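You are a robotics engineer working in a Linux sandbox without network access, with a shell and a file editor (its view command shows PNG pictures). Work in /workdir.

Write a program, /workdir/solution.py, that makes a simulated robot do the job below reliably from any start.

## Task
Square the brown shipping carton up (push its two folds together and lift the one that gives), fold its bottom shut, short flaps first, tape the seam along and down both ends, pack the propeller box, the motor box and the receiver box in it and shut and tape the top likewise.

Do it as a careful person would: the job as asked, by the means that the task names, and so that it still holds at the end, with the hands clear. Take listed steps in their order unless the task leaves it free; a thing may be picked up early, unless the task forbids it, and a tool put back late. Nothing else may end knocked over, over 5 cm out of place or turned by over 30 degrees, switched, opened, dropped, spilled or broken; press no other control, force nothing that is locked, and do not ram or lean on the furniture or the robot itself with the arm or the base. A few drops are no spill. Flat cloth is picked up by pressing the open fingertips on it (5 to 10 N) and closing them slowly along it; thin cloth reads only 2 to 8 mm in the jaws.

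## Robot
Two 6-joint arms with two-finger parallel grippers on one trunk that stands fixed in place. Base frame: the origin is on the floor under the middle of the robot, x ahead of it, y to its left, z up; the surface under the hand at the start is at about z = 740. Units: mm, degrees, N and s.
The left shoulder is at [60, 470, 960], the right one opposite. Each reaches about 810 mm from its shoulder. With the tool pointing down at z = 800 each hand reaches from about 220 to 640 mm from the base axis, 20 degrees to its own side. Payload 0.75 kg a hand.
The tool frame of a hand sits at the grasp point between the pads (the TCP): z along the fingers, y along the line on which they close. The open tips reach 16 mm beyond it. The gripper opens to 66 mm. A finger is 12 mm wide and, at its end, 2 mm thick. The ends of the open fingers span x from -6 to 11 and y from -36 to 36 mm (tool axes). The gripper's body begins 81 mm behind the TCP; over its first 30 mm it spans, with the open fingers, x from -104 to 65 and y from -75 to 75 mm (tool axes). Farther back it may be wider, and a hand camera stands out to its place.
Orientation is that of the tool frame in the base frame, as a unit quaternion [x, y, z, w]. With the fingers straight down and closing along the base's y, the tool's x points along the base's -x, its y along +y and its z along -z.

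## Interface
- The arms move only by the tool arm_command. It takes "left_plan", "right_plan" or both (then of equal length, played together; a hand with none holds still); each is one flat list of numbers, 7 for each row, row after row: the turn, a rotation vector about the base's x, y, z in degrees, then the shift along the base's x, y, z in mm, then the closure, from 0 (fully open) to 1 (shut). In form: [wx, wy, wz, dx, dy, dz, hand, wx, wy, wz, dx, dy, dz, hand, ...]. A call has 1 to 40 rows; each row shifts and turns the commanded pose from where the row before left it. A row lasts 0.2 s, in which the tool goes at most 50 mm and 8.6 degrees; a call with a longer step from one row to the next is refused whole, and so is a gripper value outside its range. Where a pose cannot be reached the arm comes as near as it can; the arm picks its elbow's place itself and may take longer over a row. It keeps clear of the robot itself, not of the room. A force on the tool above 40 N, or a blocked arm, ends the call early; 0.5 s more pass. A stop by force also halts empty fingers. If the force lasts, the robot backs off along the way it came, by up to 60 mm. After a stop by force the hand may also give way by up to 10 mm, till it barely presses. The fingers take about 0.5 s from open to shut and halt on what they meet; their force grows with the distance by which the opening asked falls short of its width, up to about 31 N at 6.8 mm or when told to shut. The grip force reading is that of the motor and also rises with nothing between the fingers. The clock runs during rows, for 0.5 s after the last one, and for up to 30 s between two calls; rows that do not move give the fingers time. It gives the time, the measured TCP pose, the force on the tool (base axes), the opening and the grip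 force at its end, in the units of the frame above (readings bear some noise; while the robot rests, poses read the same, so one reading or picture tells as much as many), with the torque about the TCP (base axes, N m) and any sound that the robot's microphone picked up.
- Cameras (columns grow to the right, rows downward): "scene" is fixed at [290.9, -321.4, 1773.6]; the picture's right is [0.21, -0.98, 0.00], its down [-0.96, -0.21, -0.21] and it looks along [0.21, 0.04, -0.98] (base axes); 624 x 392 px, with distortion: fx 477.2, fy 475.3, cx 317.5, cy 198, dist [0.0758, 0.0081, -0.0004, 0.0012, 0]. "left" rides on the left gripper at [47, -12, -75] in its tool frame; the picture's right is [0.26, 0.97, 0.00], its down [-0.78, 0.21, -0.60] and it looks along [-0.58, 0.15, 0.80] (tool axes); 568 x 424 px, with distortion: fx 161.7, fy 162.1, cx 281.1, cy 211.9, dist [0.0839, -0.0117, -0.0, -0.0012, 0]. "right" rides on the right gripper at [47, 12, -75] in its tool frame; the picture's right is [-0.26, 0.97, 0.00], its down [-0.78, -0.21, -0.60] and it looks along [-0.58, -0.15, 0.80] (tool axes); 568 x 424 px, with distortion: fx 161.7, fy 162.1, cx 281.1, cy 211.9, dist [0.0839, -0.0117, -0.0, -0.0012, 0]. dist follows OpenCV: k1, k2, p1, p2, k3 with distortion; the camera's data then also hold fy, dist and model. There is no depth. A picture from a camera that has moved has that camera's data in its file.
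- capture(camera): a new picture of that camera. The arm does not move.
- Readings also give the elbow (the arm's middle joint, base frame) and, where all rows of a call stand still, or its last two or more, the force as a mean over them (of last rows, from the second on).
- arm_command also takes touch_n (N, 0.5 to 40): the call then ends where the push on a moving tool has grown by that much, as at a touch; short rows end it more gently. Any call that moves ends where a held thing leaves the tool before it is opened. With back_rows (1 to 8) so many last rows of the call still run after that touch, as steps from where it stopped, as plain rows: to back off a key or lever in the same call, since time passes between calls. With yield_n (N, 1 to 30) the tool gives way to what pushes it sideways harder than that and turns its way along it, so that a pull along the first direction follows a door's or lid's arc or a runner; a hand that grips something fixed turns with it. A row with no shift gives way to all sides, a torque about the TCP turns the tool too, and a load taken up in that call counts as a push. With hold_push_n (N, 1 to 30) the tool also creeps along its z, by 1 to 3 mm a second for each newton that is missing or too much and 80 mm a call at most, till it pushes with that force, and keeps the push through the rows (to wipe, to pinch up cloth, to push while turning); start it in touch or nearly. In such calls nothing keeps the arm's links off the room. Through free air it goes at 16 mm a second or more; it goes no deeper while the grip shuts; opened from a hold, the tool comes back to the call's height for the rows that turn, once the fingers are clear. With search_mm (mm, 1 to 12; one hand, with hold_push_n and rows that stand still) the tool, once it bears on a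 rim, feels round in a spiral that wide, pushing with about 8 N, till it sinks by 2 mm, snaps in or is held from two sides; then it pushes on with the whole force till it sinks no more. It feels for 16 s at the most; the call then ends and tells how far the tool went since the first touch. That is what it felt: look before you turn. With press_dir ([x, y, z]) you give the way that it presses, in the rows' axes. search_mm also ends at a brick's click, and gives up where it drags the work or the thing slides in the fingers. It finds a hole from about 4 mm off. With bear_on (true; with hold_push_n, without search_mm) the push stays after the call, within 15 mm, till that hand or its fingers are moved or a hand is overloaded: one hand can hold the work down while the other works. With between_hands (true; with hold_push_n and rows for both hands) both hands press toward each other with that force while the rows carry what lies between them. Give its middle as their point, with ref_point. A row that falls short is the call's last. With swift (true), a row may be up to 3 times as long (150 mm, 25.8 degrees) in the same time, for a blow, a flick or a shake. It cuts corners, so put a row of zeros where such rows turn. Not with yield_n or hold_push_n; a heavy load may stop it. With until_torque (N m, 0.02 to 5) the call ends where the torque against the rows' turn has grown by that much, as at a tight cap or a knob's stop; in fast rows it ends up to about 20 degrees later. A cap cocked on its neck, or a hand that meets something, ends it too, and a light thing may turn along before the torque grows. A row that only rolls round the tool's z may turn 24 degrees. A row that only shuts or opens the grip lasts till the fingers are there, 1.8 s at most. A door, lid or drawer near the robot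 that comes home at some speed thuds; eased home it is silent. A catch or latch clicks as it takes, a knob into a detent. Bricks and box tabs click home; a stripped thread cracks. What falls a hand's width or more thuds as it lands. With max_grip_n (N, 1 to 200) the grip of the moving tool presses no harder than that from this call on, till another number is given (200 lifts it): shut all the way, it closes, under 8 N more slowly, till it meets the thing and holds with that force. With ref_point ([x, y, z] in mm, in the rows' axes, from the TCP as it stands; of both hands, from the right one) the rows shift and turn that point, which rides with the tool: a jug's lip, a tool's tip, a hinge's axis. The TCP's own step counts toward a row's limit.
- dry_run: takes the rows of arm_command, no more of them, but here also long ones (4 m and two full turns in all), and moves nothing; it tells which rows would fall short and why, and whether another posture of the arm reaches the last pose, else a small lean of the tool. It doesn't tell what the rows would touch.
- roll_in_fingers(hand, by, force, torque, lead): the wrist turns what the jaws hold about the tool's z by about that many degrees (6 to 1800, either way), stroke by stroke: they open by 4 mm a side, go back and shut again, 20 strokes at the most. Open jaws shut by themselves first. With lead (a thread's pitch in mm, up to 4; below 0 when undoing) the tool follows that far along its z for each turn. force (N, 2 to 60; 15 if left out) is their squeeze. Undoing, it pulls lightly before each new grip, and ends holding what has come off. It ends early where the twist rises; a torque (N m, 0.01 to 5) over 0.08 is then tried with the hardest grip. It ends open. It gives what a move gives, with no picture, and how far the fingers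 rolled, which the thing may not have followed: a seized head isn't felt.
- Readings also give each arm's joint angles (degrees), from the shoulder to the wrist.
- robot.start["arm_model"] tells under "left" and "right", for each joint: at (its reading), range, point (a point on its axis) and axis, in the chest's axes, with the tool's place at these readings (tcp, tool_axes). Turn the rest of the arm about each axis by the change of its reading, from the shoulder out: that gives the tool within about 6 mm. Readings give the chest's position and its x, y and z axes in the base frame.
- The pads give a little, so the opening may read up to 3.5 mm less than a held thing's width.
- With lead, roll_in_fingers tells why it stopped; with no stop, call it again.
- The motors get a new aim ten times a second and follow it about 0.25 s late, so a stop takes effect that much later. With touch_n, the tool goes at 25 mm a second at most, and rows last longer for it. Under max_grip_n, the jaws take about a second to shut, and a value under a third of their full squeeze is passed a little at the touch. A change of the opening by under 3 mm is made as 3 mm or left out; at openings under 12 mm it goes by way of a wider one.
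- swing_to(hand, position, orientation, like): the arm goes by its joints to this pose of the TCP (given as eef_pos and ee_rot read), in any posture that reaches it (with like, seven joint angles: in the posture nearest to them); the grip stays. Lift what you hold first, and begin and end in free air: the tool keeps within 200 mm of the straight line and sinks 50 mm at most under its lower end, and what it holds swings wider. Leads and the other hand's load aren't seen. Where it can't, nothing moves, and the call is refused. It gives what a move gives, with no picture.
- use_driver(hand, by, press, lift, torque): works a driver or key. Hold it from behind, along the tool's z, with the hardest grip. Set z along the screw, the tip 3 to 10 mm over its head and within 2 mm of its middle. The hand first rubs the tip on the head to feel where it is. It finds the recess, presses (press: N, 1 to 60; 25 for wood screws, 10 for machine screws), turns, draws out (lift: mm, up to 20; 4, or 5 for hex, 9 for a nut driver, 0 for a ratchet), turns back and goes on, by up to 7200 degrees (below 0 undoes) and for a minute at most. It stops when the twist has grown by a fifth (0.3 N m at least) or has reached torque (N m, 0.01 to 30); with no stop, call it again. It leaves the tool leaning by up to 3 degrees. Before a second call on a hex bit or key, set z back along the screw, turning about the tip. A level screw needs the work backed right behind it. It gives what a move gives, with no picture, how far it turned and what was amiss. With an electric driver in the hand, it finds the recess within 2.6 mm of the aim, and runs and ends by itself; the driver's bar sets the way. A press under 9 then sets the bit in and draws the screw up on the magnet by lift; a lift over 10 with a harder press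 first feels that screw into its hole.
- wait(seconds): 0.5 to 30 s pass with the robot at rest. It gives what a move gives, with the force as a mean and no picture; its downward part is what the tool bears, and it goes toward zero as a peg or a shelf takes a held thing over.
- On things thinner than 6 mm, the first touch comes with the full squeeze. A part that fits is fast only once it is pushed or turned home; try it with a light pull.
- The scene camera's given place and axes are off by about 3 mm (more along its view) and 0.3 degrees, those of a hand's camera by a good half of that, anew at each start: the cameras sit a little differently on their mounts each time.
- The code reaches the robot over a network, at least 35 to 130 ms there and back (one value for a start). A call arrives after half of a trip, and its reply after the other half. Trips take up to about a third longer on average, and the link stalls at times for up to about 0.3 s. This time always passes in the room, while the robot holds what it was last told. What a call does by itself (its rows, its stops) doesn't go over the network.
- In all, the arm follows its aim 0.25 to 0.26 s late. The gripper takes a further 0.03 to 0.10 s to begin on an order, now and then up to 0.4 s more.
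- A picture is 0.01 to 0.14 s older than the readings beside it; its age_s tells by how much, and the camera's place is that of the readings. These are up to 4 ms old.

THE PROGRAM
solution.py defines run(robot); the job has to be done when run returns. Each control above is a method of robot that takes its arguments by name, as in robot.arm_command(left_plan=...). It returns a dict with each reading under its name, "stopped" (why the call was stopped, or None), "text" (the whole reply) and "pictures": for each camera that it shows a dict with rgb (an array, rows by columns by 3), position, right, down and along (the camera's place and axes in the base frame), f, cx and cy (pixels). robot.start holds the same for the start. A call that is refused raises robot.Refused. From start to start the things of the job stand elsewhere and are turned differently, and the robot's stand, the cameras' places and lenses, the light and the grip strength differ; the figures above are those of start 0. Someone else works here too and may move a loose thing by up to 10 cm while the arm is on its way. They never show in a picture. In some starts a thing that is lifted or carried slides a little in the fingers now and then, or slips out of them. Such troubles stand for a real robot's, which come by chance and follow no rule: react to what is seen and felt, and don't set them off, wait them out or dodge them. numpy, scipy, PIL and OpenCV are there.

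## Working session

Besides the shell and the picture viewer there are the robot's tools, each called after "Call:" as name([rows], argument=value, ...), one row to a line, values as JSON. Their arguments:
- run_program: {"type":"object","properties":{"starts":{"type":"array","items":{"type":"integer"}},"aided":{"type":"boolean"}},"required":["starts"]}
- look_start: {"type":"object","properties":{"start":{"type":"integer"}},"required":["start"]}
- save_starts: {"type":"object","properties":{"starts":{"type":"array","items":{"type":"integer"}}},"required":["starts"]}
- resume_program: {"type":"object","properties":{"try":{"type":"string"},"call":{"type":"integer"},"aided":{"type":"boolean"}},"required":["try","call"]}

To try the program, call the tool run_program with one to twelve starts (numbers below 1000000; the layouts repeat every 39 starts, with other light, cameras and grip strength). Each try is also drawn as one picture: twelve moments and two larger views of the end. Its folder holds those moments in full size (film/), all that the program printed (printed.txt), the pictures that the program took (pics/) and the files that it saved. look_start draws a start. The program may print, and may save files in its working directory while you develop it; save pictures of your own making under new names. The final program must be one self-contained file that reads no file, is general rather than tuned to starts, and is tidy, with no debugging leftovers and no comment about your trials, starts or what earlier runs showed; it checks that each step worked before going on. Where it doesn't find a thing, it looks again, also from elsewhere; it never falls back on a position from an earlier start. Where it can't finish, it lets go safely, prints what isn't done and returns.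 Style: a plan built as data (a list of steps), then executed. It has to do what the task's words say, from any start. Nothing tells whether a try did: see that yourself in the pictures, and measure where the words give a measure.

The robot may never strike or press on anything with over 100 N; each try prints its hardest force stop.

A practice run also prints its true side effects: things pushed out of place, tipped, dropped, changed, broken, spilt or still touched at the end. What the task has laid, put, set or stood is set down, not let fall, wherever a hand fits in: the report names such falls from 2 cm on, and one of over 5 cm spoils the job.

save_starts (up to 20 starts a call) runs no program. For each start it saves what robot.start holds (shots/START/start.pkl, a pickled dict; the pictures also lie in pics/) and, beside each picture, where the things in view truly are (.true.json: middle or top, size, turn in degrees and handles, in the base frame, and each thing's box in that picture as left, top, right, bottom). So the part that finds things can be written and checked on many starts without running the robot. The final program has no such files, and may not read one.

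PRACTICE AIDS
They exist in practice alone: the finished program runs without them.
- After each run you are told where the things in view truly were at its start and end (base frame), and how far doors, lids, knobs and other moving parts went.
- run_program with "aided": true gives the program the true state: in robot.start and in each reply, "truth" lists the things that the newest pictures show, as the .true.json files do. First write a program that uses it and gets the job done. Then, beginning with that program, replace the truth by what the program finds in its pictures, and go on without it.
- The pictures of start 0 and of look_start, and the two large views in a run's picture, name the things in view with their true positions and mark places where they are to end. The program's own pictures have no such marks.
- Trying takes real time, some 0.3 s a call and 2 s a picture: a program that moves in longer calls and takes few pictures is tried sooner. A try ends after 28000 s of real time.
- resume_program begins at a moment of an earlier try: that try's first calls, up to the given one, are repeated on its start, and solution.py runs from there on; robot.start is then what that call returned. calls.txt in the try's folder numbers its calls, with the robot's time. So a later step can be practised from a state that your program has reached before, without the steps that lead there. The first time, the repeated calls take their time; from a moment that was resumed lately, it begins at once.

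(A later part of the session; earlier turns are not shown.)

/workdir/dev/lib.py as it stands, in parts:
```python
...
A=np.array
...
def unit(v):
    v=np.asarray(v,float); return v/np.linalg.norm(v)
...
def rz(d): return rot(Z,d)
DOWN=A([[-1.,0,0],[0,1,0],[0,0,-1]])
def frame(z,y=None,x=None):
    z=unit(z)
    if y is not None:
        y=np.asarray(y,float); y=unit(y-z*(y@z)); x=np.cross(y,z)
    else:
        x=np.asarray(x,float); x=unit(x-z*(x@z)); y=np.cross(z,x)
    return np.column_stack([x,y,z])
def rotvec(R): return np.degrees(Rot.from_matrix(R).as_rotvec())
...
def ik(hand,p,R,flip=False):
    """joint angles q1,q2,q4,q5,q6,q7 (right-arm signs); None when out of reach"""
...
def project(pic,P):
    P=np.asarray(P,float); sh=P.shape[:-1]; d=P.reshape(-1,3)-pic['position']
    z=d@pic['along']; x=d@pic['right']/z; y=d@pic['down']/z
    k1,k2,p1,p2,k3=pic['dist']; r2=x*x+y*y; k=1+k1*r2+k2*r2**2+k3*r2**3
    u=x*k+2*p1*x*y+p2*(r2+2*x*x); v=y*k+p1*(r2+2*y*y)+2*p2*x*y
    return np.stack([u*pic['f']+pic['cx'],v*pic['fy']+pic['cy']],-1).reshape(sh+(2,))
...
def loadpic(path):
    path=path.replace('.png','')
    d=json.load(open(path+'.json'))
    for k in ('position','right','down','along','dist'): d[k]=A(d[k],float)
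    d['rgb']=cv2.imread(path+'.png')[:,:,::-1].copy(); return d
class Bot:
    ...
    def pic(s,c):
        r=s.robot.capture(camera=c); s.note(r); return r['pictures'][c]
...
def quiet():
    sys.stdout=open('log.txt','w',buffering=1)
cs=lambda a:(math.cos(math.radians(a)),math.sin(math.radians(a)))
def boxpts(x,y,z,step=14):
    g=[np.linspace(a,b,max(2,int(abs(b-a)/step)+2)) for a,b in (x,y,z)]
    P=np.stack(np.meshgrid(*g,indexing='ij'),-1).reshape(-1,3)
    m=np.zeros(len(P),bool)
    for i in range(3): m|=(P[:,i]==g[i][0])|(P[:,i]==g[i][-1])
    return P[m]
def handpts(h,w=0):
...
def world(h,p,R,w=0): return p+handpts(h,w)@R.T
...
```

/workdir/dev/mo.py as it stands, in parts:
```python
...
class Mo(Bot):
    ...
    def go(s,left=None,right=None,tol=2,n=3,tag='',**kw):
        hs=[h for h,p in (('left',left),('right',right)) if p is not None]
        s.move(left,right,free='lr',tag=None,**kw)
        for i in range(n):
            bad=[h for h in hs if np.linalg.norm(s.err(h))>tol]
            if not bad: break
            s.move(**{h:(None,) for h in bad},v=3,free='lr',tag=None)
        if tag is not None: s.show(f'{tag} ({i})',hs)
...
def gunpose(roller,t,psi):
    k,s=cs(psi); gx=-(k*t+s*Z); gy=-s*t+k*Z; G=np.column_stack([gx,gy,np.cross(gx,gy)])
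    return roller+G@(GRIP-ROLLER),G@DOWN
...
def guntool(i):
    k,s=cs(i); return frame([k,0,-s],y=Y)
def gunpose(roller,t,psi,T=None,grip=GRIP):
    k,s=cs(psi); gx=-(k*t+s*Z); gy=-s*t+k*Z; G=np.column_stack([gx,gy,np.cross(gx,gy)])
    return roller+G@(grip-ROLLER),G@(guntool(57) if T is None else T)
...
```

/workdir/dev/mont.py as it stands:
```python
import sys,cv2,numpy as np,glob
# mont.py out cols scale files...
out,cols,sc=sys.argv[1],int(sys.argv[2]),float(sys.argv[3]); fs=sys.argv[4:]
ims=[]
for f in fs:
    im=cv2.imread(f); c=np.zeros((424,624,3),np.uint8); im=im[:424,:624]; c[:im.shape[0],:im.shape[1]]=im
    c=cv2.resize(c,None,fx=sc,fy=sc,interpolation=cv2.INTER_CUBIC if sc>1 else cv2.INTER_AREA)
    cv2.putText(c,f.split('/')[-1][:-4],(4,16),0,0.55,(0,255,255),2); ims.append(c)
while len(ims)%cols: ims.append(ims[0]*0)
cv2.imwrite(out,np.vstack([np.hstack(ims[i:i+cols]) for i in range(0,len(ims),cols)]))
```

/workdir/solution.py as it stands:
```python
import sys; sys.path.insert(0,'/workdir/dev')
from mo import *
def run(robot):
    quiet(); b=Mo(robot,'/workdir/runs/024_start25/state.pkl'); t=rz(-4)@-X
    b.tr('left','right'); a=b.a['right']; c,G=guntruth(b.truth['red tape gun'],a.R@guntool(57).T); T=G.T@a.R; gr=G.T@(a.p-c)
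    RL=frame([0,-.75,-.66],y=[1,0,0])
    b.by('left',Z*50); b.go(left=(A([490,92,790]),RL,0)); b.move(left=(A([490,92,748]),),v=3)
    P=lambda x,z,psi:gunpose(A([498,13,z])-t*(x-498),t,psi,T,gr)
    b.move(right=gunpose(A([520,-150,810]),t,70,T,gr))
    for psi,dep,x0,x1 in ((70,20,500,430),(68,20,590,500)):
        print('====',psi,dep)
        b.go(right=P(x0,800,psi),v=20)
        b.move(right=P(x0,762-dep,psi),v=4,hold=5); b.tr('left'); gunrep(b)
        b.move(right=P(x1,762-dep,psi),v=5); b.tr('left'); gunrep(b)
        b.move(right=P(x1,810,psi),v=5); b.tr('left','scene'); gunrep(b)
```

```bash
cd /workdir; cat dev/lay.py; python3 dev/lay.py; cat runs/019_start25/solution.py runs/020_start25/solution.py
```

```text
import json,glob,numpy as np
def load(s):
    T={}
    for c in ('left','right','scene'):
        d=json.load(open(f'/workdir/shots/{s}/pics/000_{c}.true.json'))
        if isinstance(d,dict): d=d['things']
        for t in d: T[t['name'].replace('brown shipping carton','c').strip()]=t
    return T
if __name__=='__main__':
  for s in range(39):
    T=load(s); f=lambda k:'%4d %4d %4d'%(*T[k]['centre'][:2],T[k]['yaw']) if k in T else ' '*14
    print('%2d'%s,'|'.join(f(k) for k in ('c','leaflet','red tape gun','propeller box','motor box','receiver box')))
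 0  500 -244  -83|              |              | 535  101 -159| 435  -39   26| 573  -38   43
 1               | 768 -207  -92| 469 -577  -13| 562    2  134| 302  178   98| 421  115  -75
 2  258 -121  -90| 692 -157  -99|              | 397  203 -120| 384   37  -34| 506  179   78
 3  435 -105  -90|              | 454 -546   10| 366  231  173| 383  107  136| 547  195   80
 4  358 -122  -87|              |              | 416  124  -74| 606   73  113| 527  243   96
 5  362 -232  -94| 635 -267  -91| 430 -654   -4| 382    4 -169| 323  141  172| 560   62  -45
 6               |              |              | 485  119   67| 343  237   54| 508  262  -89
 7  358  -87  -90|              |              | 438  136  -81| 307  244 -111| 588  163  159
 8  373 -100  -83|              | 442 -481   -2| 433  250   83| 303  112 -103| 563  161   32
 9  385 -105  -90| 764 -190  -90| 404 -546   10| 475  112  -89| 356  182  141| 572  143  165
10  385 -105  -90|              |              | 390  145  -94| 300  200   53| 486  185 -112
11  385 -155  -90|              |              | 352  101 -176| 560   49  -13| 532  158  -23
12  294 -168  -80| 688 -273  -94| 448 -584   -2| 337  178 -175| 315   19  -15| 489   26  166
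13               |              |              | 380   19  176| 617   86  -80| 528  121  110
14               | 714 -290  -90| 354 -646   10| 340   45  -94| 250   88  174| 457  116  125
15               |              |              | 469  169  -21| 322  -17   43| 492    5  -28
16  445 -147  -95|              |              | 420   72   91| 560  254  120| 617   50   80
17  466 -110  -71|              |              | 450   97   18| 419  249 -151| 604  183  -37
18  421 -167 -111|              |              | 399  107   74| 306  102   93| 524   64 -119
19  388 -232  -64| 742 -264  -86|              | 390  180  -94| 323  -34   45| 631   69 -146
20  369   26  -88| 751 -116  -73|              | 461  244   28| 336  242   80| 619  235 -159
21               |              | 442 -565    8| 563   48  -73| 343   32   65| 571  180 -161
22  336  -79 -102|              | 475 -531  -15| 423  168   67| 226  160 -127| 558  172  -63
23  435 -155  -90|              | 454 -596   10| 389   32 -167| 342  157   57| 540   30 -108
24  400 -160  -94|              |              | 335   30    0| 320  174   79| 479  129  -58
25  496  -22  -94|              |              | 405  236 -135| 308   76 -116| 609  184  -19
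26  459  -86  -75|              |              | 460  173  167| 307  135  -66| 650  148    3
27               |              |              | 384  261  -29| 317  114   51| 652  129   80
28  292 -133  -76|              |              | 397  110  -96| 302  191   69| 511   20  180
29  435 -155  -90|              |              | 376  180    4| 456   53   74| 642   71  -21
30  434 -237 -124|              |              | 404   62  -57| 296   14  -94| 587   74   39
31  416  -46  -87|              |              | 431  207 -108| 327  258   94| 642  177  137
32               |              |              | 370  -14  135| 412  165  -30| 542  161  -66
33  388 -110  -74|              |              | 333  144 -135| 518  236  153| 558   74  175
34               | 756 -202  -95| 557 -583   34| 536   84   -4| 310   94  -62| 563  183  -37
35  327 -186  -90| 710 -172  -89|              | 414  185   87| 315   72   92| 497   21  102
36               |              |              | 655  156  -73| 520   51   27| 526  170  171
37  412 -127  -75|              |              | 481  236  -87| 380  141  101| 542   84   57
38               |              |              | 473  -43   79| 351   70  -85| 576  -28  -62
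import sys; sys.path.insert(0,'/workdir/dev')
from lib import *
cs=lambda a:(math.cos(math.radians(a)),math.sin(math.radians(a)))
def run(robot):
    quiet(); b=Bot(robot)
    u=rz(-94)@X; n=np.cross(Z,u); c=A([496,-22,0.])
    P=lambda a,d,z: c+a*u+d*n+z*Z
    k,s=cs(25)
    RR=frame(n*s-Z*k,y=-n)
    w=66; g=0
    tip=lambda p,R,w: p-R[:,2]*16-R[:,1]*w/2
    RL=frame(u*0.6+n*0.3-Z*0.74,x=[-1,0,0])
    b.move(left=(P(68,-25,880),RL,1),right=(tip(P(165,-160,880),RR,w),RR,g),tag=None)
    b.move(left=(P(68,-25,775),),right=(tip(P(170,-143,755),RR,w),),tag=None)
    b.move(left=(P(68,-25,738),),right=(tip(P(170,-140,733),RR,w),),v=3,tag=None)
    b.by('right',Z*5,v=3,tag=None)
    b.move(right=(None,None,.6),hold=3,tag=None)
    b.by('right',Z*40+n*15,v=4); b.tr('right')
    c=A([501,-24,0.]); u=rz(-92)@X; n=np.cross(Z,u)
    F=lambda a,r,f: P(a,-51-r*cs(f)[0],752+r*cs(f)[1])
    for f,r in ((30,80),(40,78),(50,72),(60,62),(65,52)):
        b.move(right=(tip(F(170,r,f),RR,27)+Z*(10 if f<55 else 4)+n*12,),v=5); b.tr('right')
    b.move(right=(F(170,66,65)+n*8,None,1),hold=3); b.tr('right','scene'); b.save()
    b.move(right=(None,None,0),hold=3); b.by('right',-n*25+Z*40); b.tr('right','scene')
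    b.wait(10); b.tr('scene')
import sys; sys.path.insert(0,'/workdir/dev')
from lib import *
def run(robot):
    quiet(); b=Bot(robot); b.grip['left']=1
    b.cmd['left']=(b.p('left')-A([3.8,-2.9,19.6]),b.R('left')); b.cmd['right']=(b.p('right')-A([-2,-1,-4]),b.R('right'))
    u=rz(-84)@X; n=np.cross(Z,u); c=A([503,-14,0.]); P=lambda a,d,z: c+a*u+d*n+z*Z
    F=lambda a,r,f: P(a,-51-r*cs(f)[0],752+r*cs(f)[1])
    Rr=frame(n*cs(42)[0]-Z*cs(42)[1],y=-n)
    Rl=frame(u*.45+n*.5-Z*.74,x=-n); L=lambda d,z:P(80,d,z)-Rl[:,2]*14
    b.move(right=(F(255,130,30),Rr,.3),tag=None)
    b.move(left=[(b.p('left')+Z*70,),(L(-160,830),Rl),(L(-160,760),)])
    b.move(left=[(L(-122,757),),(L(-120,728),)],v=4); b.tr('left')
    b.move(right=(F(255,62,32),),v=10); b.tr('right')
    b.move(right=(None,None,1),hold=3); b.tr('right')
    p0=b.p('right')
    for t in (10,20,30,45,60):
        b.move(right=(p0+170*(u*(cs(t)[0]-1)+Z*cs(t)[1])+Z*8,),v=8); b.tr('right','scene')
    b.tr('left'); b.save()
```

```bash
cd /workdir; cat > dev/ortho.py <<'EOF'
import sys; sys.path.insert(0,'/workdir/dev')
from lib import *
def ortho(pic,z=740,k=.25,x=(100,950),y=(-800,600),grid=True):
    ys=np.arange(y[1],y[0],-1/k); xs=np.arange(x[1],x[0],-1/k)
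    P=np.stack([*np.meshgrid(xs,ys,indexing='ij'),np.full((len(xs),len(ys)),z)],-1)
    uv=project(pic,P).astype(np.float32); im=cv2.remap(pic['rgb'],uv[...,0],uv[...,1],cv2.INTER_LINEAR)[:,:,::-1].copy()
    if grid:
        for gx in range(200,x[1],200):
            for gy in range(-800,y[1],200): cv2.drawMarker(im,(int((y[1]-gy)*k),int((x[1]-gx)*k)),(255,0,255) if (gx,gy)!=(400,0) else (0,0,255),0,5)
    return im
if __name__=='__main__':
    ims=[]
    for s in range(int(sys.argv[1]),int(sys.argv[2])):
        im=ortho(loadpic(f'/workdir/shots/{s}/pics/000_scene')); cv2.putText(im,str(s),(4,16),0,.55,(0,255,255),2); ims.append(im)
    while len(ims)%5: ims.append(ims[0]*0)
    cv2.imwrite('/workdir/v/a.png',np.vstack([np.hstack(ims[i:i+5]) for i in range(0,len(ims),5)]))
EOF
python3 dev/ortho.py 0 20; mv v/a.png v/b.png; python3 dev/ortho.py 20 39
```

```text
(no output)
```

View /workdir/v/b.png

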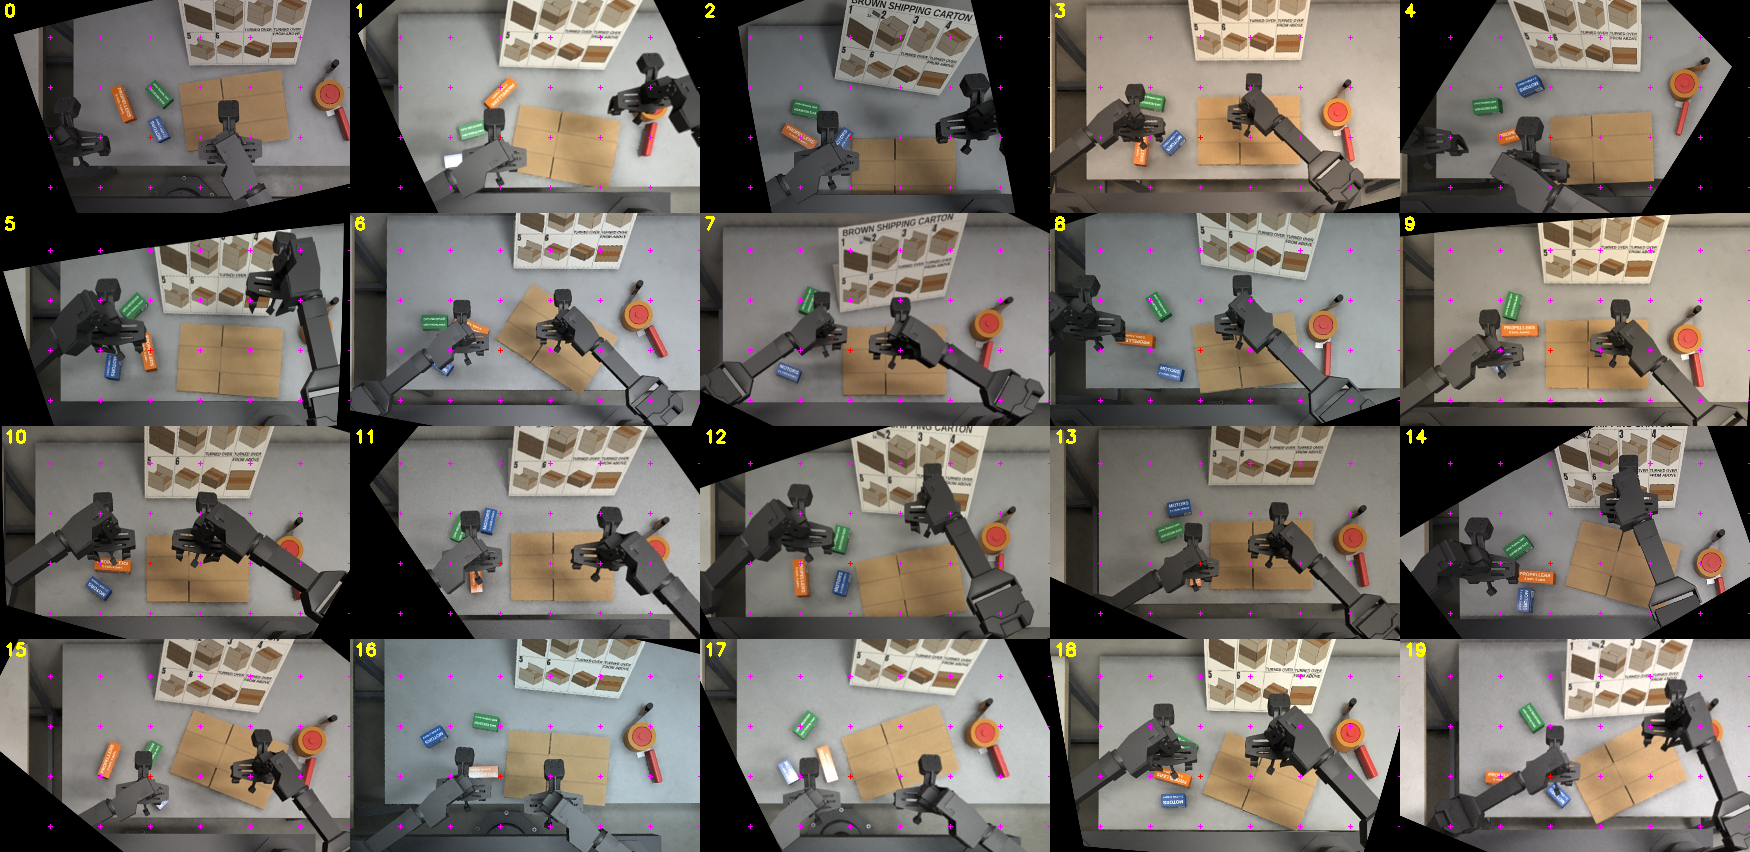

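View /workdir/v/a.png

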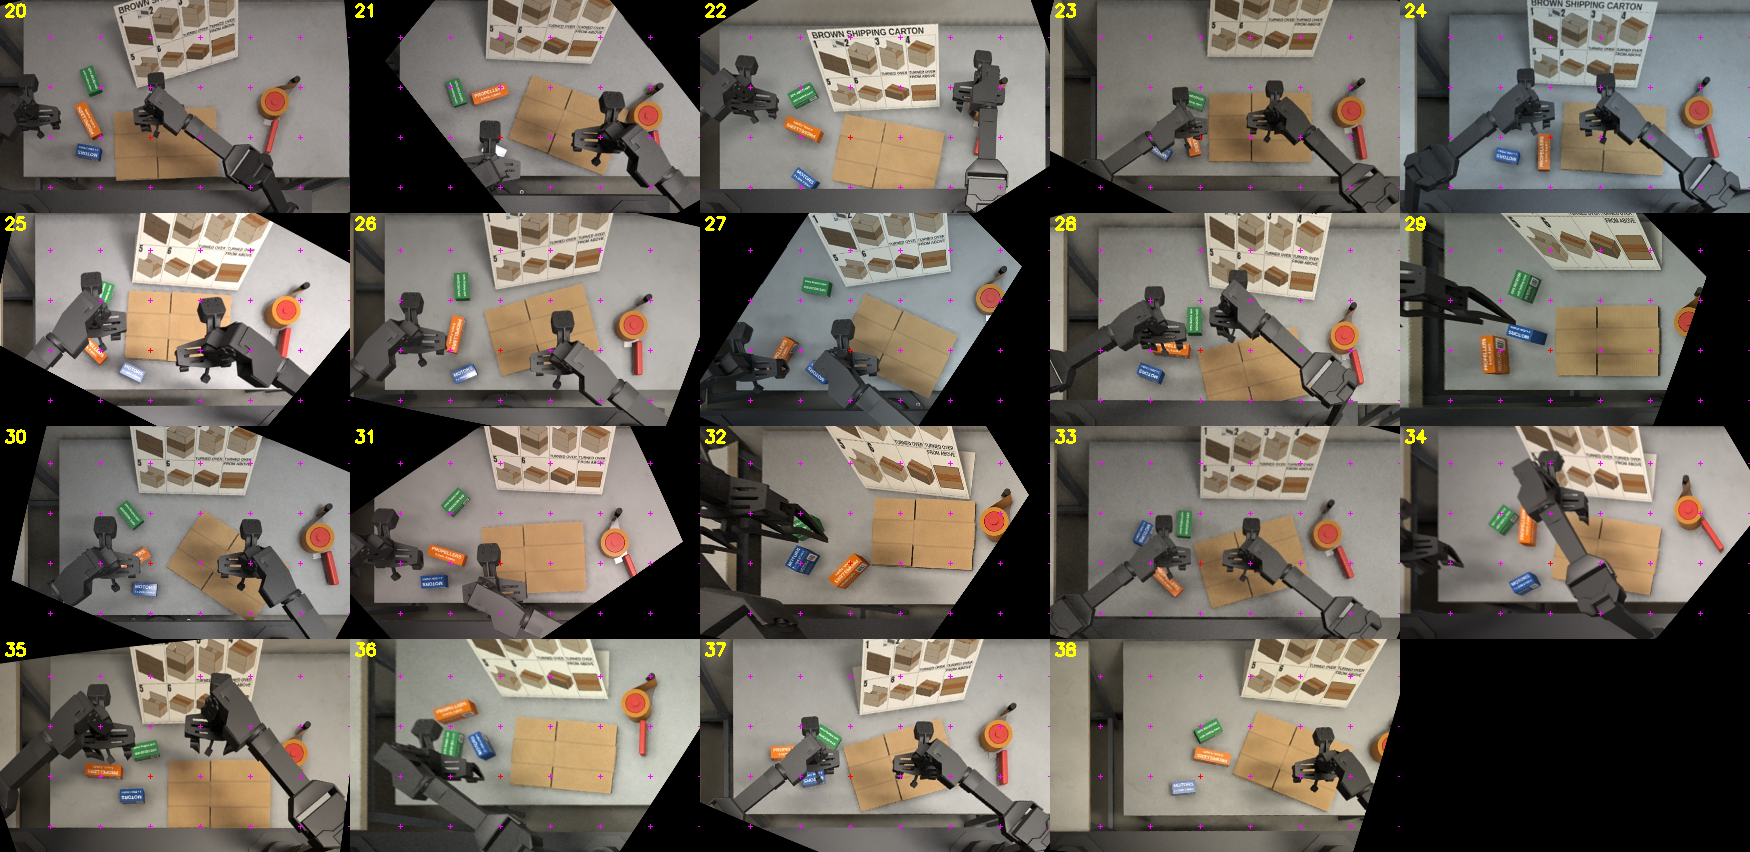

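```bash
cd /workdir; head -3 runs/029_start25/calls.txt; tail -2 runs/029_start25/calls.txt; cat > solution.py <<'EOF'
import sys; sys.path.insert(0,'/workdir/dev')
from mo import *
def run(robot):
    quiet(); b=Mo(robot); a=b.a['right']
    first=True
    for name,R in (('down',DOWN),('dummy in',rz(180)@DOWN),('rail x',rz(90)@DOWN),('rail x-',rz(-90)@DOWN)):
      for y in (-200,):
        for z in (758,775,790,810,830,860):
            p0=A([340,y,z]); rows=list(rotvec(R@a.cmd[1].T))+list(p0-a.cmd[0])+[0]+[0,0,0,-6,0,0,0]*38
            r=robot.dry_run(right_plan=[float(x) for x in rows])
            print(name,y,z,r['text'][:260].replace('\n',' '))
    for p,R in ((A([380,-200,900]),frame([.3,0,-1],y=Y)),(A([380,-200,800]),rz(180)@frame([.0,0,-1],y=Y)),(A([330,-200,900]),rz(150)@frame([0,0,-1],y=Y))):
        try: b.go(right=(p,R)); b.pic('right')
        except ValueError as e: print(e)
    b.pic('scene')
EOF
```

```text
1 4.2 s arm_command
2 5.1 s arm_command
3 5.9 s arm_command
45 66.4 s capture
46 66.5 s capture
```

Call:
run_program(starts=[17])

```text
start 17: the program ran to its end; ended at 4 s after 27 calls; force stops 0; side effects: none; picture: runs/030_start17/film.png
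truly, at the start (base frame, mm): brown shipping carton middle [466.0, -110.0, 742.0], turned -71.0 degrees; propeller box middle [450.0, 97.0, 757.0], turned 18.0 degrees; brown shipping carton inside top [424.0, -125.0, 828.0], turned -71.0 degrees; motor box middle [419.0, 249.0, 760.0], turned -151.0 degrees; receiver box middle [604.0, 183.0, 755.0], turned -37.0 degrees; brown shipping carton left bottom flap middle [370.0, -106.0, 749.0], turned to 0.0 degrees (shut 90.0, open 0.0); brown shipping carton front bottom flap middle [378.0, -141.0, 742.0], turned to 0.0 degrees (shut 90.0, open 0.0); brown shipping carton left wall middle [455.0, -77.0, 749.0], turned to 2.0 degrees (shut 90.0, open 0.0); brown shipping carton back bottom flap middle [433.0, -301.0, 752.0], turned to 0.0 degrees (shut 90.0, open 0.0); brown shipping carton back wall middle [521.0, -271.0, 752.0], turned to 178.0 degrees (shut 90.0, open 0.0); brown shipping carton left top flap middle [540.0, -48.0, 749.0], turned to 0.0 degrees (shut 90.0, open 0.0); brown shipping carton front top flap middle [555.0, -80.0, 742.0], turned to 0.0 degrees (shut 90.0, open 0.0); brown shipping carton back top flap middle [610.0, -241.0, 752.0], turned to 0.0 degrees (shut 90.0, open 0.0)
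truly, at the end (base frame, mm): brown shipping carton middle [466.0, -110.0, 742.0], turned -71.0 degrees; propeller box middle [450.0, 97.0, 757.0], turned 18.0 degrees; brown shipping carton inside top [424.0, -125.0, 828.0], turned -71.0 degrees; motor box middle [419.0, 249.0, 760.0], turned -151.0 degrees; receiver box middle [604.0, 183.0, 755.0], turned -37.0 degrees; brown shipping carton front bottom flap middle [378.0, -141.0, 742.0], turned to 0.0 degrees (shut 90.0, open 0.0); brown shipping carton left bottom flap middle [370.0, -106.0, 749.0], turned to 0.0 degrees (shut 90.0, open 0.0); brown shipping carton back bottom flap middle [433.0, -301.0, 752.0], turned to 0.0 degrees (shut 90.0, open 0.0); brown shipping carton left wall middle [455.0, -77.0, 749.0], turned to 2.0 degrees (shut 90.0, open 0.0); brown shipping carton back wall middle [521.0, -271.0, 752.0], turned to 178.0 degrees (shut 90.0, open 0.0); brown shipping carton front top flap middle [555.0, -80.0, 742.0], turned to 0.0 degrees (shut 90.0, open 0.0); brown shipping carton left top flap middle [540.0, -48.0, 749.0], turned to 0.0 degrees (shut 90.0, open 0.0); brown shipping carton back top flap middle [610.0, -241.0, 752.0], turned to 0.0 degrees (shut 90.0, open 0.0); red tape gun middle [536.0, -522.0, 769.0], turned 21.0 degrees
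truly, parts that move: brown shipping carton left bottom flap turns from 90 (shut) to 0 (open) degrees: 0 at the start, 0 to 0 on the way, 0 at the end; brown shipping carton front bottom flap turns from 90 (shut) to 0 (open) degrees: 0 at the start, 0 to 0 on the way, 0 at the end; brown shipping carton left wall turns from 90 (shut) to 0 (open) degrees: 2 at the start, 2 to 2 on the way, 2 at the end; brown shipping carton back bottom flap turns from 90 (shut) to 0 (open) degrees: 0 at the start, 0 to 0 on the way, 0 at the end; brown shipping carton back wall turns from 90 (shut) to 0 (open) degrees: 178 at the start, 178 to 178 on the way, 178 at the end; brown shipping carton left top flap turns from 90 (shut) to 0 (open) degrees: 0 at the start, 0 to 0 on the way, 0 at the end; brown shipping carton front top flap turns from 90 (shut) to 0 (open) degrees: 0 at the start, 0 to 0 on the way, 0 at the end; brown shipping carton back top flap turns from 90 (shut) to 0 (open) degrees: 0 at the start, 0 to 0 on the way, 0 at the end
```

```bash
cd /workdir; dev/L cut -c1-250; P=$(ls -d runs/* | tail -1)/pics; python3 dev/mont.py v/a.png 3 0.9 $(ls $P/*.png | tail -n 3)
```

```text
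/workdir/runs/030_start17
down -200 758 right hand would fall short: row 19, 20, 21, 22, 23, 24, 25, 26, 27, 28, 29, 30, 31, 32, 33, 34, 35, 36, 37, 38, 39 (row 19: the arm would meet the robot's 
down -200 775 right hand would fall short: row 24, 25, 26, 27, 28, 29, 30, 31, 32, 33, 34, 35, 36, 37, 38, 39 (row 24: the arm would meet the robot's body; short by 5.0 m
down -200 790 right hand would fall short: row 25, 26, 27, 28, 29, 30, 31, 32, 33, 34, 35, 36, 37, 38, 39 (row 25: the arm would meet the robot's body; short by 9.0 mm an
down -200 810 right hand would fall short: row 26, 27, 28, 29, 30, 31, 32, 33, 34, 35, 36, 37, 38, 39 (row 26: the arm would meet the robot's body; short by 5.0 mm and 0.
down -200 830 right hand would fall short: row 27, 28, 29, 30, 31, 32, 33, 34, 35, 36, 37, 38, 39 (row 27: the arm would meet the robot's body; short by 7.0 mm and 0.0 de
down -200 860 every row is in reach
dummy in -200 758 right hand would fall short: row 25, 26, 27, 28, 29, 30, 31, 32, 33, 34, 35, 36, 37, 38, 39 (row 25: the arm would meet the robot's body; short by 9.0 m
dummy in -200 775 right hand would fall short: row 25, 26, 27, 28, 29, 30, 31, 32, 33, 34, 35, 36, 37, 38, 39 (row 25: the arm would meet the robot's body; short by 9.0 m
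dummy in -200 790 right hand would fall short: row 25, 26, 27, 28, 29, 30, 31, 32, 33, 34, 35, 36, 37, 38, 39 (row 25: the arm would meet the robot's body; short by 7.0 m
dummy in -200 810 right hand would fall short: row 26, 27, 28, 29, 30, 31, 32, 33, 34, 35, 36, 37, 38, 39 (row 26: the arm would meet the robot's body; short by 7.0 mm an
dummy in -200 830 right hand would fall short: row 27, 28, 29, 30, 31, 32, 33, 34, 35, 36, 37, 38, 39 (row 27: the arm would meet the robot's body; short by 5.0 mm and 0.
dummy in -200 860 every row is in reach
rail x -200 758 right hand would fall short: row 17, 18, 19, 20, 21, 22, 23, 24, 25, 26, 27, 28, 29, 30, 31, 32, 33, 34, 35, 36, 37, 38, 39 (row 17: the arm would meet th
rail x -200 775 right hand would fall short: row 19, 20, 21, 22, 23, 24, 25, 26, 27, 28, 29, 30, 31, 32, 33, 34, 35, 36, 37, 38, 39 (row 19: the arm would meet the robot'
rail x -200 790 right hand would fall short: row 19, 20, 21, 22, 23, 24, 25, 26, 27, 28, 29, 30, 31, 32, 33, 34, 35, 36, 37, 38, 39 (row 19: the arm would meet the robot'
rail x -200 810 right hand would fall short: row 20, 21, 22, 23, 24, 25, 26, 27, 28, 29, 30, 31, 32, 33, 34, 35, 36, 37, 38, 39 (row 20: the arm would meet the robot's bo
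rail x -200 830 right hand would fall short: row 22, 23, 24, 25, 26, 27, 28, 29, 30, 31, 32, 33, 34, 35, 36, 37, 38, 39 (row 22: the arm would meet the robot's body; shor
rail x -200 860 every row is in reach
rail x- -200 758 right hand would fall short: row 17, 18, 19, 20, 21, 22, 23, 24, 25, 26, 27, 28, 29, 30, 31, 32, 33, 34, 35, 36, 37, 38, 39 (row 17: the arm would meet t
rail x- -200 775 right hand would fall short: row 19, 20, 21, 22, 23, 24, 25, 26, 27, 28, 29, 30, 31, 32, 33, 34, 35, 36, 37, 38, 39 (row 19: the arm would meet the robot
rail x- -200 790 right hand would fall short: row 19, 20, 21, 22, 23, 24, 25, 26, 27, 28, 29, 30, 31, 32, 33, 34, 35, 36, 37, 38, 39 (row 19: the arm would meet the robot
rail x- -200 810 right hand would fall short: row 20, 21, 22, 23, 24, 25, 26, 27, 28, 29, 30, 31, 32, 33, 34, 35, 36, 37, 38, 39 (row 20: the arm would meet the robot's b
rail x- -200 830 right hand would fall short: row 22, 23, 24, 25, 26, 27, 28, 29, 30, 31, 32, 33, 34, 35, 36, 37, 38, 39 (row 22: the arm would meet the robot's body; sho
rail x- -200 860 every row is in reach
[3.4]  (0)   r p[ 379.5 -200.8  899.1] e[-0.5 -0.8 -0.9] er[-0.1  0.1 -0.1] F[0.2 0.5 2.6] T[-6 15 -7] w66.0 g0.0
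right cannot reach [ 379.9 -200.2  828.3] [ 43.4  25.8 100.6  -8.2  56.2 177.2] from [ 43.8  25.3 100.6  -9.2  56.6 171.7]
right cannot reach [ 376.3 -200.2  836.7] [ 43.9  24.5 100.8  -8.5  57.4 177.5] from [ 43.8  25.3 100.6  -9.2  56.6 171.7]
```

View /workdir/v/a.png

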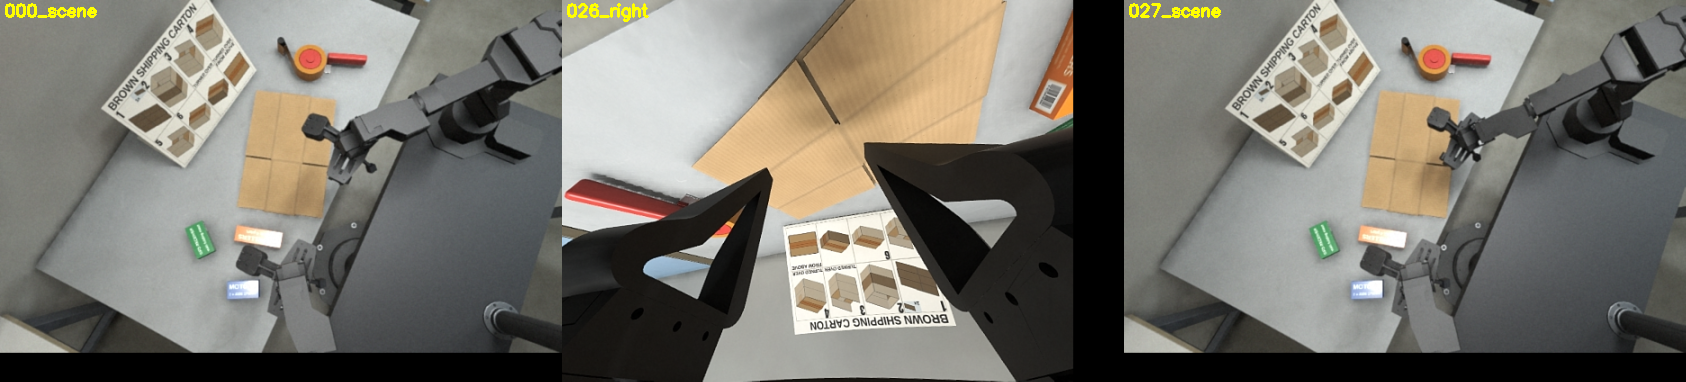

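```bash
cd /workdir
cat > dev/geo.py <<'EOF'
import sys; sys.path.insert(0,'/workdir/dev')
from mo import *
def plate(o,e1,e2,step=8):
    n1=int(np.linalg.norm(e1)/step)+2; n2=int(np.linalg.norm(e2)/step)+2
    s,t=np.meshgrid(np.linspace(0,1,n1),np.linspace(0,1,n2)); return o+s.reshape(-1,1)*e1+t.reshape(-1,1)*e2
def tube(th,fl={}):
    """local (a,d,h) points; fl: {(wall,end):angle inward}, wall in f r b l, end -1 bottom, +1 top"""
    k,s=cs(th); e=A([170*k,0,170*s]); c=[A([-120,0,3.5]),A([120,0,3.5]),A([120,0,3.5])+e,A([-120,0,3.5])+e]; out={}
    for i,w in enumerate('frbl'):
        p,q=c[i],c[(i+1)%4]; t=unit(q-p); inw=np.cross(t,Y); p=p-inw*1.75; q=q-inw*1.75; hd=50.5 if w in 'fb' else 47
        out[w]=plate(p-Y*hd,q-p,Y*2*hd)
        for end in (-1,1):
            k,s=cs(fl.get((w,end),0)); out[w,end]=plate(p+3*t+end*hd*Y,q-p-6*t,86.5*(end*k*Y+s*inw))
    return out
def platform_gap(P): return np.maximum(172-0*P[:,0]-172+P[:,0]-172,P[:,2]-835).min()
EOF
cat > /tmp/s.py <<'EOF'
import sys; sys.path.insert(0,'/workdir/dev')
from geo import *
u=-Y;n=X;C=np.column_stack([u,n,Z]); HP=handpts('left',0)
for x0,phi,thm in ((385,65,45),(385,80,45),(400,65,45),(420,65,45),(420,50,45)):
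    O=A([x0,-20,740]); obs=[]
    for th in np.linspace(2,thm,9):
        T=tube(th,{('b',-1):-phi}); obs+=[T['l'],T['l',-1],T['b'],T['b',-1],T['r',-1][T['r',-1][:,2]>12]]
    obs=O+np.vstack(obs)@C.T
    Rr=frame(n*cs(phi)[0]-Z*cs(phi)[1],y=n); rh=[]
    for th in np.linspace(2,thm,5): rh.append(world('right',O+C@[250+170*(cs(th)[0]-1),-51-62*cs(phi)[0],6+170*cs(th)[1]+62*cs(phi)[1]],Rr))
    t1=cKDTree(obs); t2=cKDTree(np.vstack(rh)); res=[]
    for a in (80,95):
      for d in (-120,):
        for lean in range(10,56,8):
          for az in range(0,91,15):
            z=cs(lean)[1]*(cs(az)[0]*n+cs(az)[1]*u)-cs(lean)[0]*Z
            for roll in range(0,360,30):
                R=frame(z,y=Y)@rz(roll); p=O+C@[a,d,6]-16*z; q=ik('left',p,R)
                if q is None or q[1]>68 or abs(q[5])>170 or q[4]<15: continue
                P=p+HP@R.T; body=HP[:,2]<-10
                g=(t1.query(P)[0].min(),t2.query(P)[0].min()-10,platform_gap(P)+8,P[body][:,2].min()-748)
                res.append((min(g),a,d,lean,az,roll,np.round(g),np.round(q)))
    res.sort(key=lambda r:-r[0]); print(x0,phi,thm)
    for r in res[:3]: print('  ',*r[1:])
EOF
python3 /tmp/s.py
```

```text
385 65 45
   80 -120 10 0 270 [ 3. 19.  7. 23.] [ -74.   68.   34.   10.   76. -166.]
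   95 -120 18 15 30 [ 2.  9.  3. 20.] [-76.  65.  41.  17.  66. -51.]
   95 -120 18 60 90 [ 2. 11.  8. 19.] [-72.  56.  59.   5.  48.  17.]
385 80 45
   95 -120 18 30 150 [ 4. 43.  7. 19.] [-75.  60.  50.  15.  57.  69.]
   80 -120 10 15 150 [ 4. 40. 15. 22.] [-73.  64.  41.   9.  70.  74.]
   95 -120 18 45 150 [ 4. 47.  9. 19.] [-74.  58.  56.  11.  51.  72.]
400 65 45
   95 -120 34 30 330 [ 4. 52.  5. 10.] [ -78.   56.   66.   39.   41. -129.]
   95 -120 26 30 330 [ 3. 39. 10. 15.] [ -76.   58.   58.   25.   48. -117.]
   95 -120 26 15 330 [ 3. 31.  4. 15.] [ -77.   63.   48.   27.   60. -117.]
420 65 45
   80 -120 34 0 0 [12. 40. 17. 14.] [-78.  67.  42.  36.  68. -91.]
   80 -120 34 0 330 [13. 40. 11. 11.] [ -78.   67.   42.   36.   68. -121.]
   80 -120 34 0 30 [10. 24. 11. 11.] [-78.  67.  42.  36.  68. -61.]
420 50 45
   80 -120 42 0 0 [15. 25. 10. 10.] [-80.  68.  45.  46.  68. -99.]
   95 -120 42 15 0 [ 9. 26.  9.  8.] [ -80.   62.   56.   49.   53. -104.]
   80 -120 42 15 0 [ 6. 39.  9.  8.] [ -79.   59.   63.   52.   50. -107.]
```

```bash
cd /workdir; cat > /tmp/k.py <<'EOF'
import sys; sys.path.insert(0,'/workdir/dev')
from geo import *
T=rot(X,4.5)@rot(Y,-7.5)@rot(Z,-4.7)@guntool(57); gr=A([-54.5,-17,2])
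path=[(-135,-50,92),(-135,12,88),(0,12,70),(135,12,40),(135,-55,25),(135,-55,60)]
for c in ((350,-20),(420,-20),(420,-100),(380,60)):
  for az in (-180,-160,-140,-120,-100):
    t=rz(az)@X
    for top in (931,844):
        out=[]
        for s,h,psi in path:
            p,R=gunpose(A([*c,top+h])+s*t,t,psi,T,gr); q=ik('right',p,R)
            out.append('     ---------     ' if q is None else '%3d %3d %4d %3d %4d'%tuple(q[1:]))
        print(c,az,top,'|'.join(out))
EOF
python3 /tmp/k.py
```

```text
(350, -20) -180 931  51  18   40  81  134|     ---------     |  0  89   22  40  132| -7 115  -73  44 -139|  8 124  -98  58 -111| -9 117  -45  23 -156
(350, -20) -180 844  44  48   45  64  118| 38  46   41  66  122|  2 103   33  26  118|  0 124  -91  42 -114| 22 127 -107  62  -93| -1 126  -91  16 -107
(350, -20) -160 931      ---------     |     ---------     |  4  84   43  57  101|-32 135  -48  16 -177|-16 155 -127  43  -97|-22 128   41  23   99
(350, -20) -160 844      ---------     |     ---------     |  6  98   52  46   85|-23 148 -128  15  -95|  8 158 -142  64  -71|-13 139   96  15   42
(350, -20) -140 931      ---------     |     ---------     | 13  71   50  78   85|-40 140   67  53   44|-37 167  105  49  -13|-19 127   60  60   57
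(350, -20) -140 844      ---------     |     ---------     | 15  86   54  68   71|-32 153   84  48   17|  4 173  129  73  -62|-11 138   72  52   35
(350, -20) -120 931      ---------     |     ---------     | 27  50   54 100   77|-18 125   63  94   18| -8 146   65  90  -24| -4 112   55  88   38
(350, -20) -120 844      ---------     |     ---------     | 26  68   52  90   63|-10 136   63  85    1| 12 149   67  81  -46|  2 122   56  79   24
(350, -20) -100 931      ---------     |     ---------     |     ---------     |  6  98   54 115    8| 15 113   51 108  -25| 14  87   46 110   28
(350, -20) -100 844      ---------     |     ---------     | 43  39   52 113   61| 12 107   49 105   -4| 28 116   48  98  -36| 19  97   44  99   17
(420, -20) -180 931      ---------     |     ---------     |  9  78   28  46  123| -9 116  -72  32 -145|  5 129 -109  50 -107| -6 114  -20  17  173
(420, -20) -180 844      ---------     |     ---------     | 10  93   40  32  109| -1 126 -101  31 -111| 20 131 -121  58  -87|  0 124 -103   6 -103
(420, -20) -160 931      ---------     |     ---------     | 15  70   44  64   98|-29 134   36  11   90|-18 156 -161  33  -76|-15 123   55  33   79
(420, -20) -160 844      ---------     |     ---------     | 16  85   52  54   84|-20 146  147  13  -22|  8 159 -168  63  -66| -6 133   86  26   43
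(420, -20) -140 931      ---------     |     ---------     | 27  51   51  87   87|-27 132   70  64   33|-20 157   96  63  -19| -9 117   60  67   52
(420, -20) -140 844      ---------     |     ---------     | 26  69   53  76   73|-18 144   81  59   10|  7 161  109  71  -53| -1 126   68  59   34
(420, -20) -120 931      ---------     |     ---------     |     ---------     | -5 112   62  96   16|  3 132   65  92  -22|  6  98   53  93   38
(420, -20) -120 844      ---------     |     ---------     | 41  42   53 100   69|  1 122   61  88    1| 19 135   65  84  -39| 12 107   53  84   25
(420, -20) -100 931      ---------     |     ---------     |     ---------     | 19  79   55 119   12| 26  96   52 112  -19| 27  67   47 117   31
(420, -20) -100 844      ---------     |     ---------     |     ---------     | 24  89   50 110    0| 36  98   49 105  -29| 31  77   43 107   20
(420, -100) -180 931      ---------     |     ---------     | -1  91   37  48  111|-25 130  -70  33 -148| -6 145 -108  54 -104|-21 128   -4  16  154
(420, -100) -180 844  55  27   46  78  118| 49  26   44  80  120|  0 105   49  36   94|-16 142 -102  32 -110| 13 147 -121  64  -80|-12 139 -158   3  -51
(420, -100) -160 931      ---------     |     ---------     |  5  83   49  69   89|-46 142   47  26   75|-40 168 -170  23  -71|-26 132   57  45   70
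(420, -100) -160 844      ---------     |     ---------     |  7  97   55  59   75|-38 157   98  19   21|  4 175 -176  74  -63|-17 144   80  37   41
(420, -100) -140 931      ---------     |     ---------     | 16  67   52  90   77|-32 135   66  85   26|-23 160   73  84  -20|-15 123   57  79   44
(420, -100) -140 844      ---------     |     ---------     | 17  82   53  80   64|-23 148   69  77    6|  6 164   79  76  -54| -7 133   62  70   27
(420, -100) -120 931      ---------     |     ---------     | 33  40   55 112   73| -6 113   56 108    9|  4 130   53 102  -27|  2 103   49 102   30
(420, -100) -120 844      ---------     |     ---------     | 30  62   51 101   58|  1 123   52  98   -4| 19 133   51  91  -42|  9 112   47  91   18
(420, -100) -100 931      ---------     |     ---------     |     ---------     | 18  80   49 127    4| 27  94   44 119  -25| 23  74   42 122   22
(420, -100) -100 844      ---------     |     ---------     | 50  25   53 125   59| 23  90   43 117   -7| 37  96   40 110  -34| 27  84   37 110   12
(380, 60) -180 931      ---------     |     ---------     | 17  66   17  45  139|  5  99  -70  38 -146| 18 109 -101  51 -116|  5  99  -36  23 -167
(380, 60) -180 844      ---------     |     ---------     | 18  82   24  29  129| 11 108  -90  36 -121| 30 111 -111  55 -100| 12 108  -75  14 -126
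(380, 60) -160 931      ---------     |     ---------     | 21  60   38  60  110|-15 123  -43   9  175| -3 141 -142  37  -88| -5 113   42  22   99
(380, 60) -160 844      ---------     |     ---------     | 21  76   46  47   96| -7 133 -151  13  -75| 15 143 -153  55  -73|  1 123   90  14   48
(380, 60) -140 931      ---------     |     ---------     | 34  39   47  82   97|-22 129   72  42   40|-15 154  124  44  -29| -5 112   60  53   61
(380, 60) -140 844      ---------     |     ---------     | 31  61   51  70   82|-14 140   95  40   10|  9 157  140  64  -55|  2 122   74  47   40
(380, 60) -120 931      ---------     |     ---------     |     ---------     | -7 115   67  82   23|  0 137   78  80  -19|  6  97   56  83   45
(380, 60) -120 844      ---------     |     ---------     | 50  26   53  97   81|  0 125   70  76    6| 16 140   82  76  -39| 13 107   59  74   32
(380, 60) -100 931      ---------     |     ---------     |     ---------     | 15  85   59 109   17| 21 103   60 103  -16| 26  68   51 108   38
(380, 60) -100 844      ---------     |     ---------     |     ---------     | 20  94   56 101    4| 32 106   58  96  -28| 30  79   48  99   27
```

```bash
cd /workdir; cat > /tmp/k.py <<'EOF'
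import sys; sys.path.insert(0,'/workdir/dev')
from geo import *
gr=A([-54.5,-17,2])
GP=np.vstack([boxpts((-153,-24),(-29,-5),(-18,18)),[[37.5+55*cs(a)[0],7.5+55*cs(a)[1],z] for a in range(0,360,15) for z in (-29,25)],[[141.5-s*165,-50.5+s*22,-29] for s in np.linspace(0,1,12)]])
HP=handpts('right',22)
path=[(-135,-50,72),(-135,12,72),(-60,12,65),(0,12,60),(70,12,50),(135,12,35),(135,-50,30),(135,-50,55)]
for inc in (50,90):
  T=guntool(inc); print('inc',inc)
  for az in (-180,-165,-150,-135,-120,-105,-90):
    t=rz(az)@X
    for cx in (340,380,420):
      row=''
      for cy in range(100,-261,-40):
        why=set(); xmax=0
        for top in (931,844):
          for s,h,psi in path:
            ro=A([cx,cy,top+h])+s*t; p,R=gunpose(ro,t,psi,T,gr); q=ik('right',p,R)
            if q is None or q[1]>66 or q[2]<20: why.add('R'); continue
            if q[2]>170: why.add('N')
            if q[4]<18 or abs(q[3])>172: why.add('s')
            if q[4]>122: why.add('6')
            G=R@T.T; P=np.vstack([ro+(GP-ROLLER)@G.T,p+HP@R.T])
            if platform_gap(P)<5: why.add('P')
            m=(P[:,1]<60)&(P[:,2]<1010); xmax=max([xmax,*(P[m,0]-(P[m,2]-740)*.5)])
        row+='%4s%4d'%(''.join(sorted(why)),xmax)
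      print(az,cx,row)
EOF
python3 /tmp/k.py
```

```text
inc 50
-180 340   PR 350  Ps 474  Ps 474  Ps 474  Ps 474  Ps 474   P 474  Ps 474   P 474   P 474
-180 380    R 390  Rs 514   s 514   s 514   s 514   s 514   s 514   s 514   s 514  Ns 514
-180 420   Rs 116  Rs 554  Rs 554   s 554   s 554   s 554   s 554   s 554  Ns 554   N 554
-165 340  PRs 383 PRs 383 PRs 473  Ps 473  Ps 473  Ps 473 NPs 473  NP 473  NP 473 6NP 473
-165 380   Rs 228  Rs 423  Rs 513  Rs 513   s 513   s 513   N 513   N 513   N 513  6N 513
-165 420   Rs 268  Rs 422  Rs 434  Rs 553  Rs 553   s 553  Ns 553  Ns 553   N 553  6N 553
-150 340  PRs 219 PRs 289 PRs 405 PRs 457 NPs 458 NPs 458  NP 458 6NP 458 6NP 458  6P 458
-150 380   Rs 259  Rs 329  Rs 389   R 497  NR 498  NR 498   N 498   N 498  6N 498   6 498
-150 420   Rs 299   R 369   R 429   R 429   R 538  NR 538  NR 538  NR 538     538     538
-135 340    R 230   R 275   R 322   R 417   R 428   R 431     431   6 431   6 431   6 431
-135 380    R 270   R 315   R 362   R 376   R 376   R 471   R 471   R 471   6 471   6 471
-135 420    R 310   R 355   R 402   R 416   R 416   R 416   R 511   R 511   R 511  6R 511
-120 340    R 262   R 276   R 295   R 317   R 317   R 419   R 419   6 419   6 419   6 419
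-120 380    R 302   R 316   R 322   R 357   R 357   R 357   R 459   R 459  6R 459  6R 459
-120 420    R 342   R 356   R 362   R 362   R 397   R 397   R 397   R 397  6R 499  6R 499
-105 340    R 349   R 349   R 349   R 349   R 349   R 349  6R 409  6R 409  6R 409   6 409
-105 380    R 389   R 389   R 389   R 389   R 389   R 389  6R 389  6R 449  6R 449  6R 449
-105 420    R 429   R 429   R 429   R 429  6R 429  6R 429  6R 429  6R 429  6R 429  6R 489
-90 340    R 435   R 435   R 435  6R 435  6R 435  6R 435  6R 435  6R 435  6R 435   6 435
-90 380    R 475  6R 475  6R 475  6R 475  6R 475  6R 475  6R 475  6R 475  6R 475  6R 475
-90 420   6R 515  6R 515  6R 515  6R 515  6R 515  6R 515  6R 515  6R 515  6R 515  6R 515
inc 90
-180 340   Ps 420  Ps 474  Ps 474  Ps 474  Ps 474  Ps 474  Ps 474 NPs 4746NPs 474  NR 474
-180 380   Ps 460  Ps 514  Ps 514  Ps 514   P 514   P 514   P 514  NP 514  NP 514  NP 514
-180 420   PR 500   P 554   P 554   P 554   P 554   P 554   P 554   P 554  NP 554  NP 554
-165 340   PR 452   P 452   P 473   P 473   P 473   P 473  NP 473  NP 473  NP 473 6NP 473
-165 380   PR 375  PR 382   P 513   P 513   P 513   P 513   P 513  NP 513  NP 513  6P 513
-165 420   PR 415  PR 422  PR 434  PR 553   P 553   P 553   P 553   P 553   P 553   P 553
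-150 340   PR 363  PR 363  PR 363   P 472   P 472   P 472   P 472  6P 472  6P 472  6P 472
-150 380   PR 403  PR 403  PR 403  PR 403  PR 512   P 512   P 512   P 512  6P 512  6P 512
-150 420    R 383   R 443   R 443   R 443   R 443   R 443   R 552   R 552   6 552   6 552
-135 340    R 333   R 383   R 383   R 383   R 383   R 483   6 483   6 483   6 483   6 483
-135 380    R 373   R 373   R 423   R 423   R 423   R 423  6R 423  6R 523   6 523   6 523
-135 420    R 413   R 413   R 413   R 463   R 463   R 463  6R 463  6R 463  6R 463  6R 563
-120 340    R 361   R 361   R 361  6R 393  6R 393  6R 393  6R 393  6R 487   6 487   6 487
-120 380    R 367   R 401   R 401  6R 401  6R 433  6R 433  6R 433  6R 433  6R 433  6R 527
-120 420    R 407   R 407  6R 407  6R 441  6R 441  6R 441  6R 473  6R 473  6R 473  6R 473
-105 340   6R 410  6R 410  6R 410  6R 410  6R 410  6R 415  6R 415  6R 415  6R 472   6 472
-105 380   6R 450  6R 450  6R 450  6R 450  6R 450  6R 450  6R 455  6R 455  6R 455  6R 455
-105 420   6R 490  6R 490  6R 490  6R 490  6R 490  6R 490  6R 490  6R 490  6R 495  6R 495
-90 340   6R 489  6R 489  6R 489  6R 489  6R 489  6R 489  6R 489  6R 489  6R 489   6 489
-90 380   6R 486  6R 529  6R 529  6R 529  6R 529  6R 529  6R 529  6R 529  6R 529  6R 529
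-90 420    R   0   R   0  6R 526  6R 532  6R 569  6R 569  6R 569  6R 569  6R 569  6R 569
```

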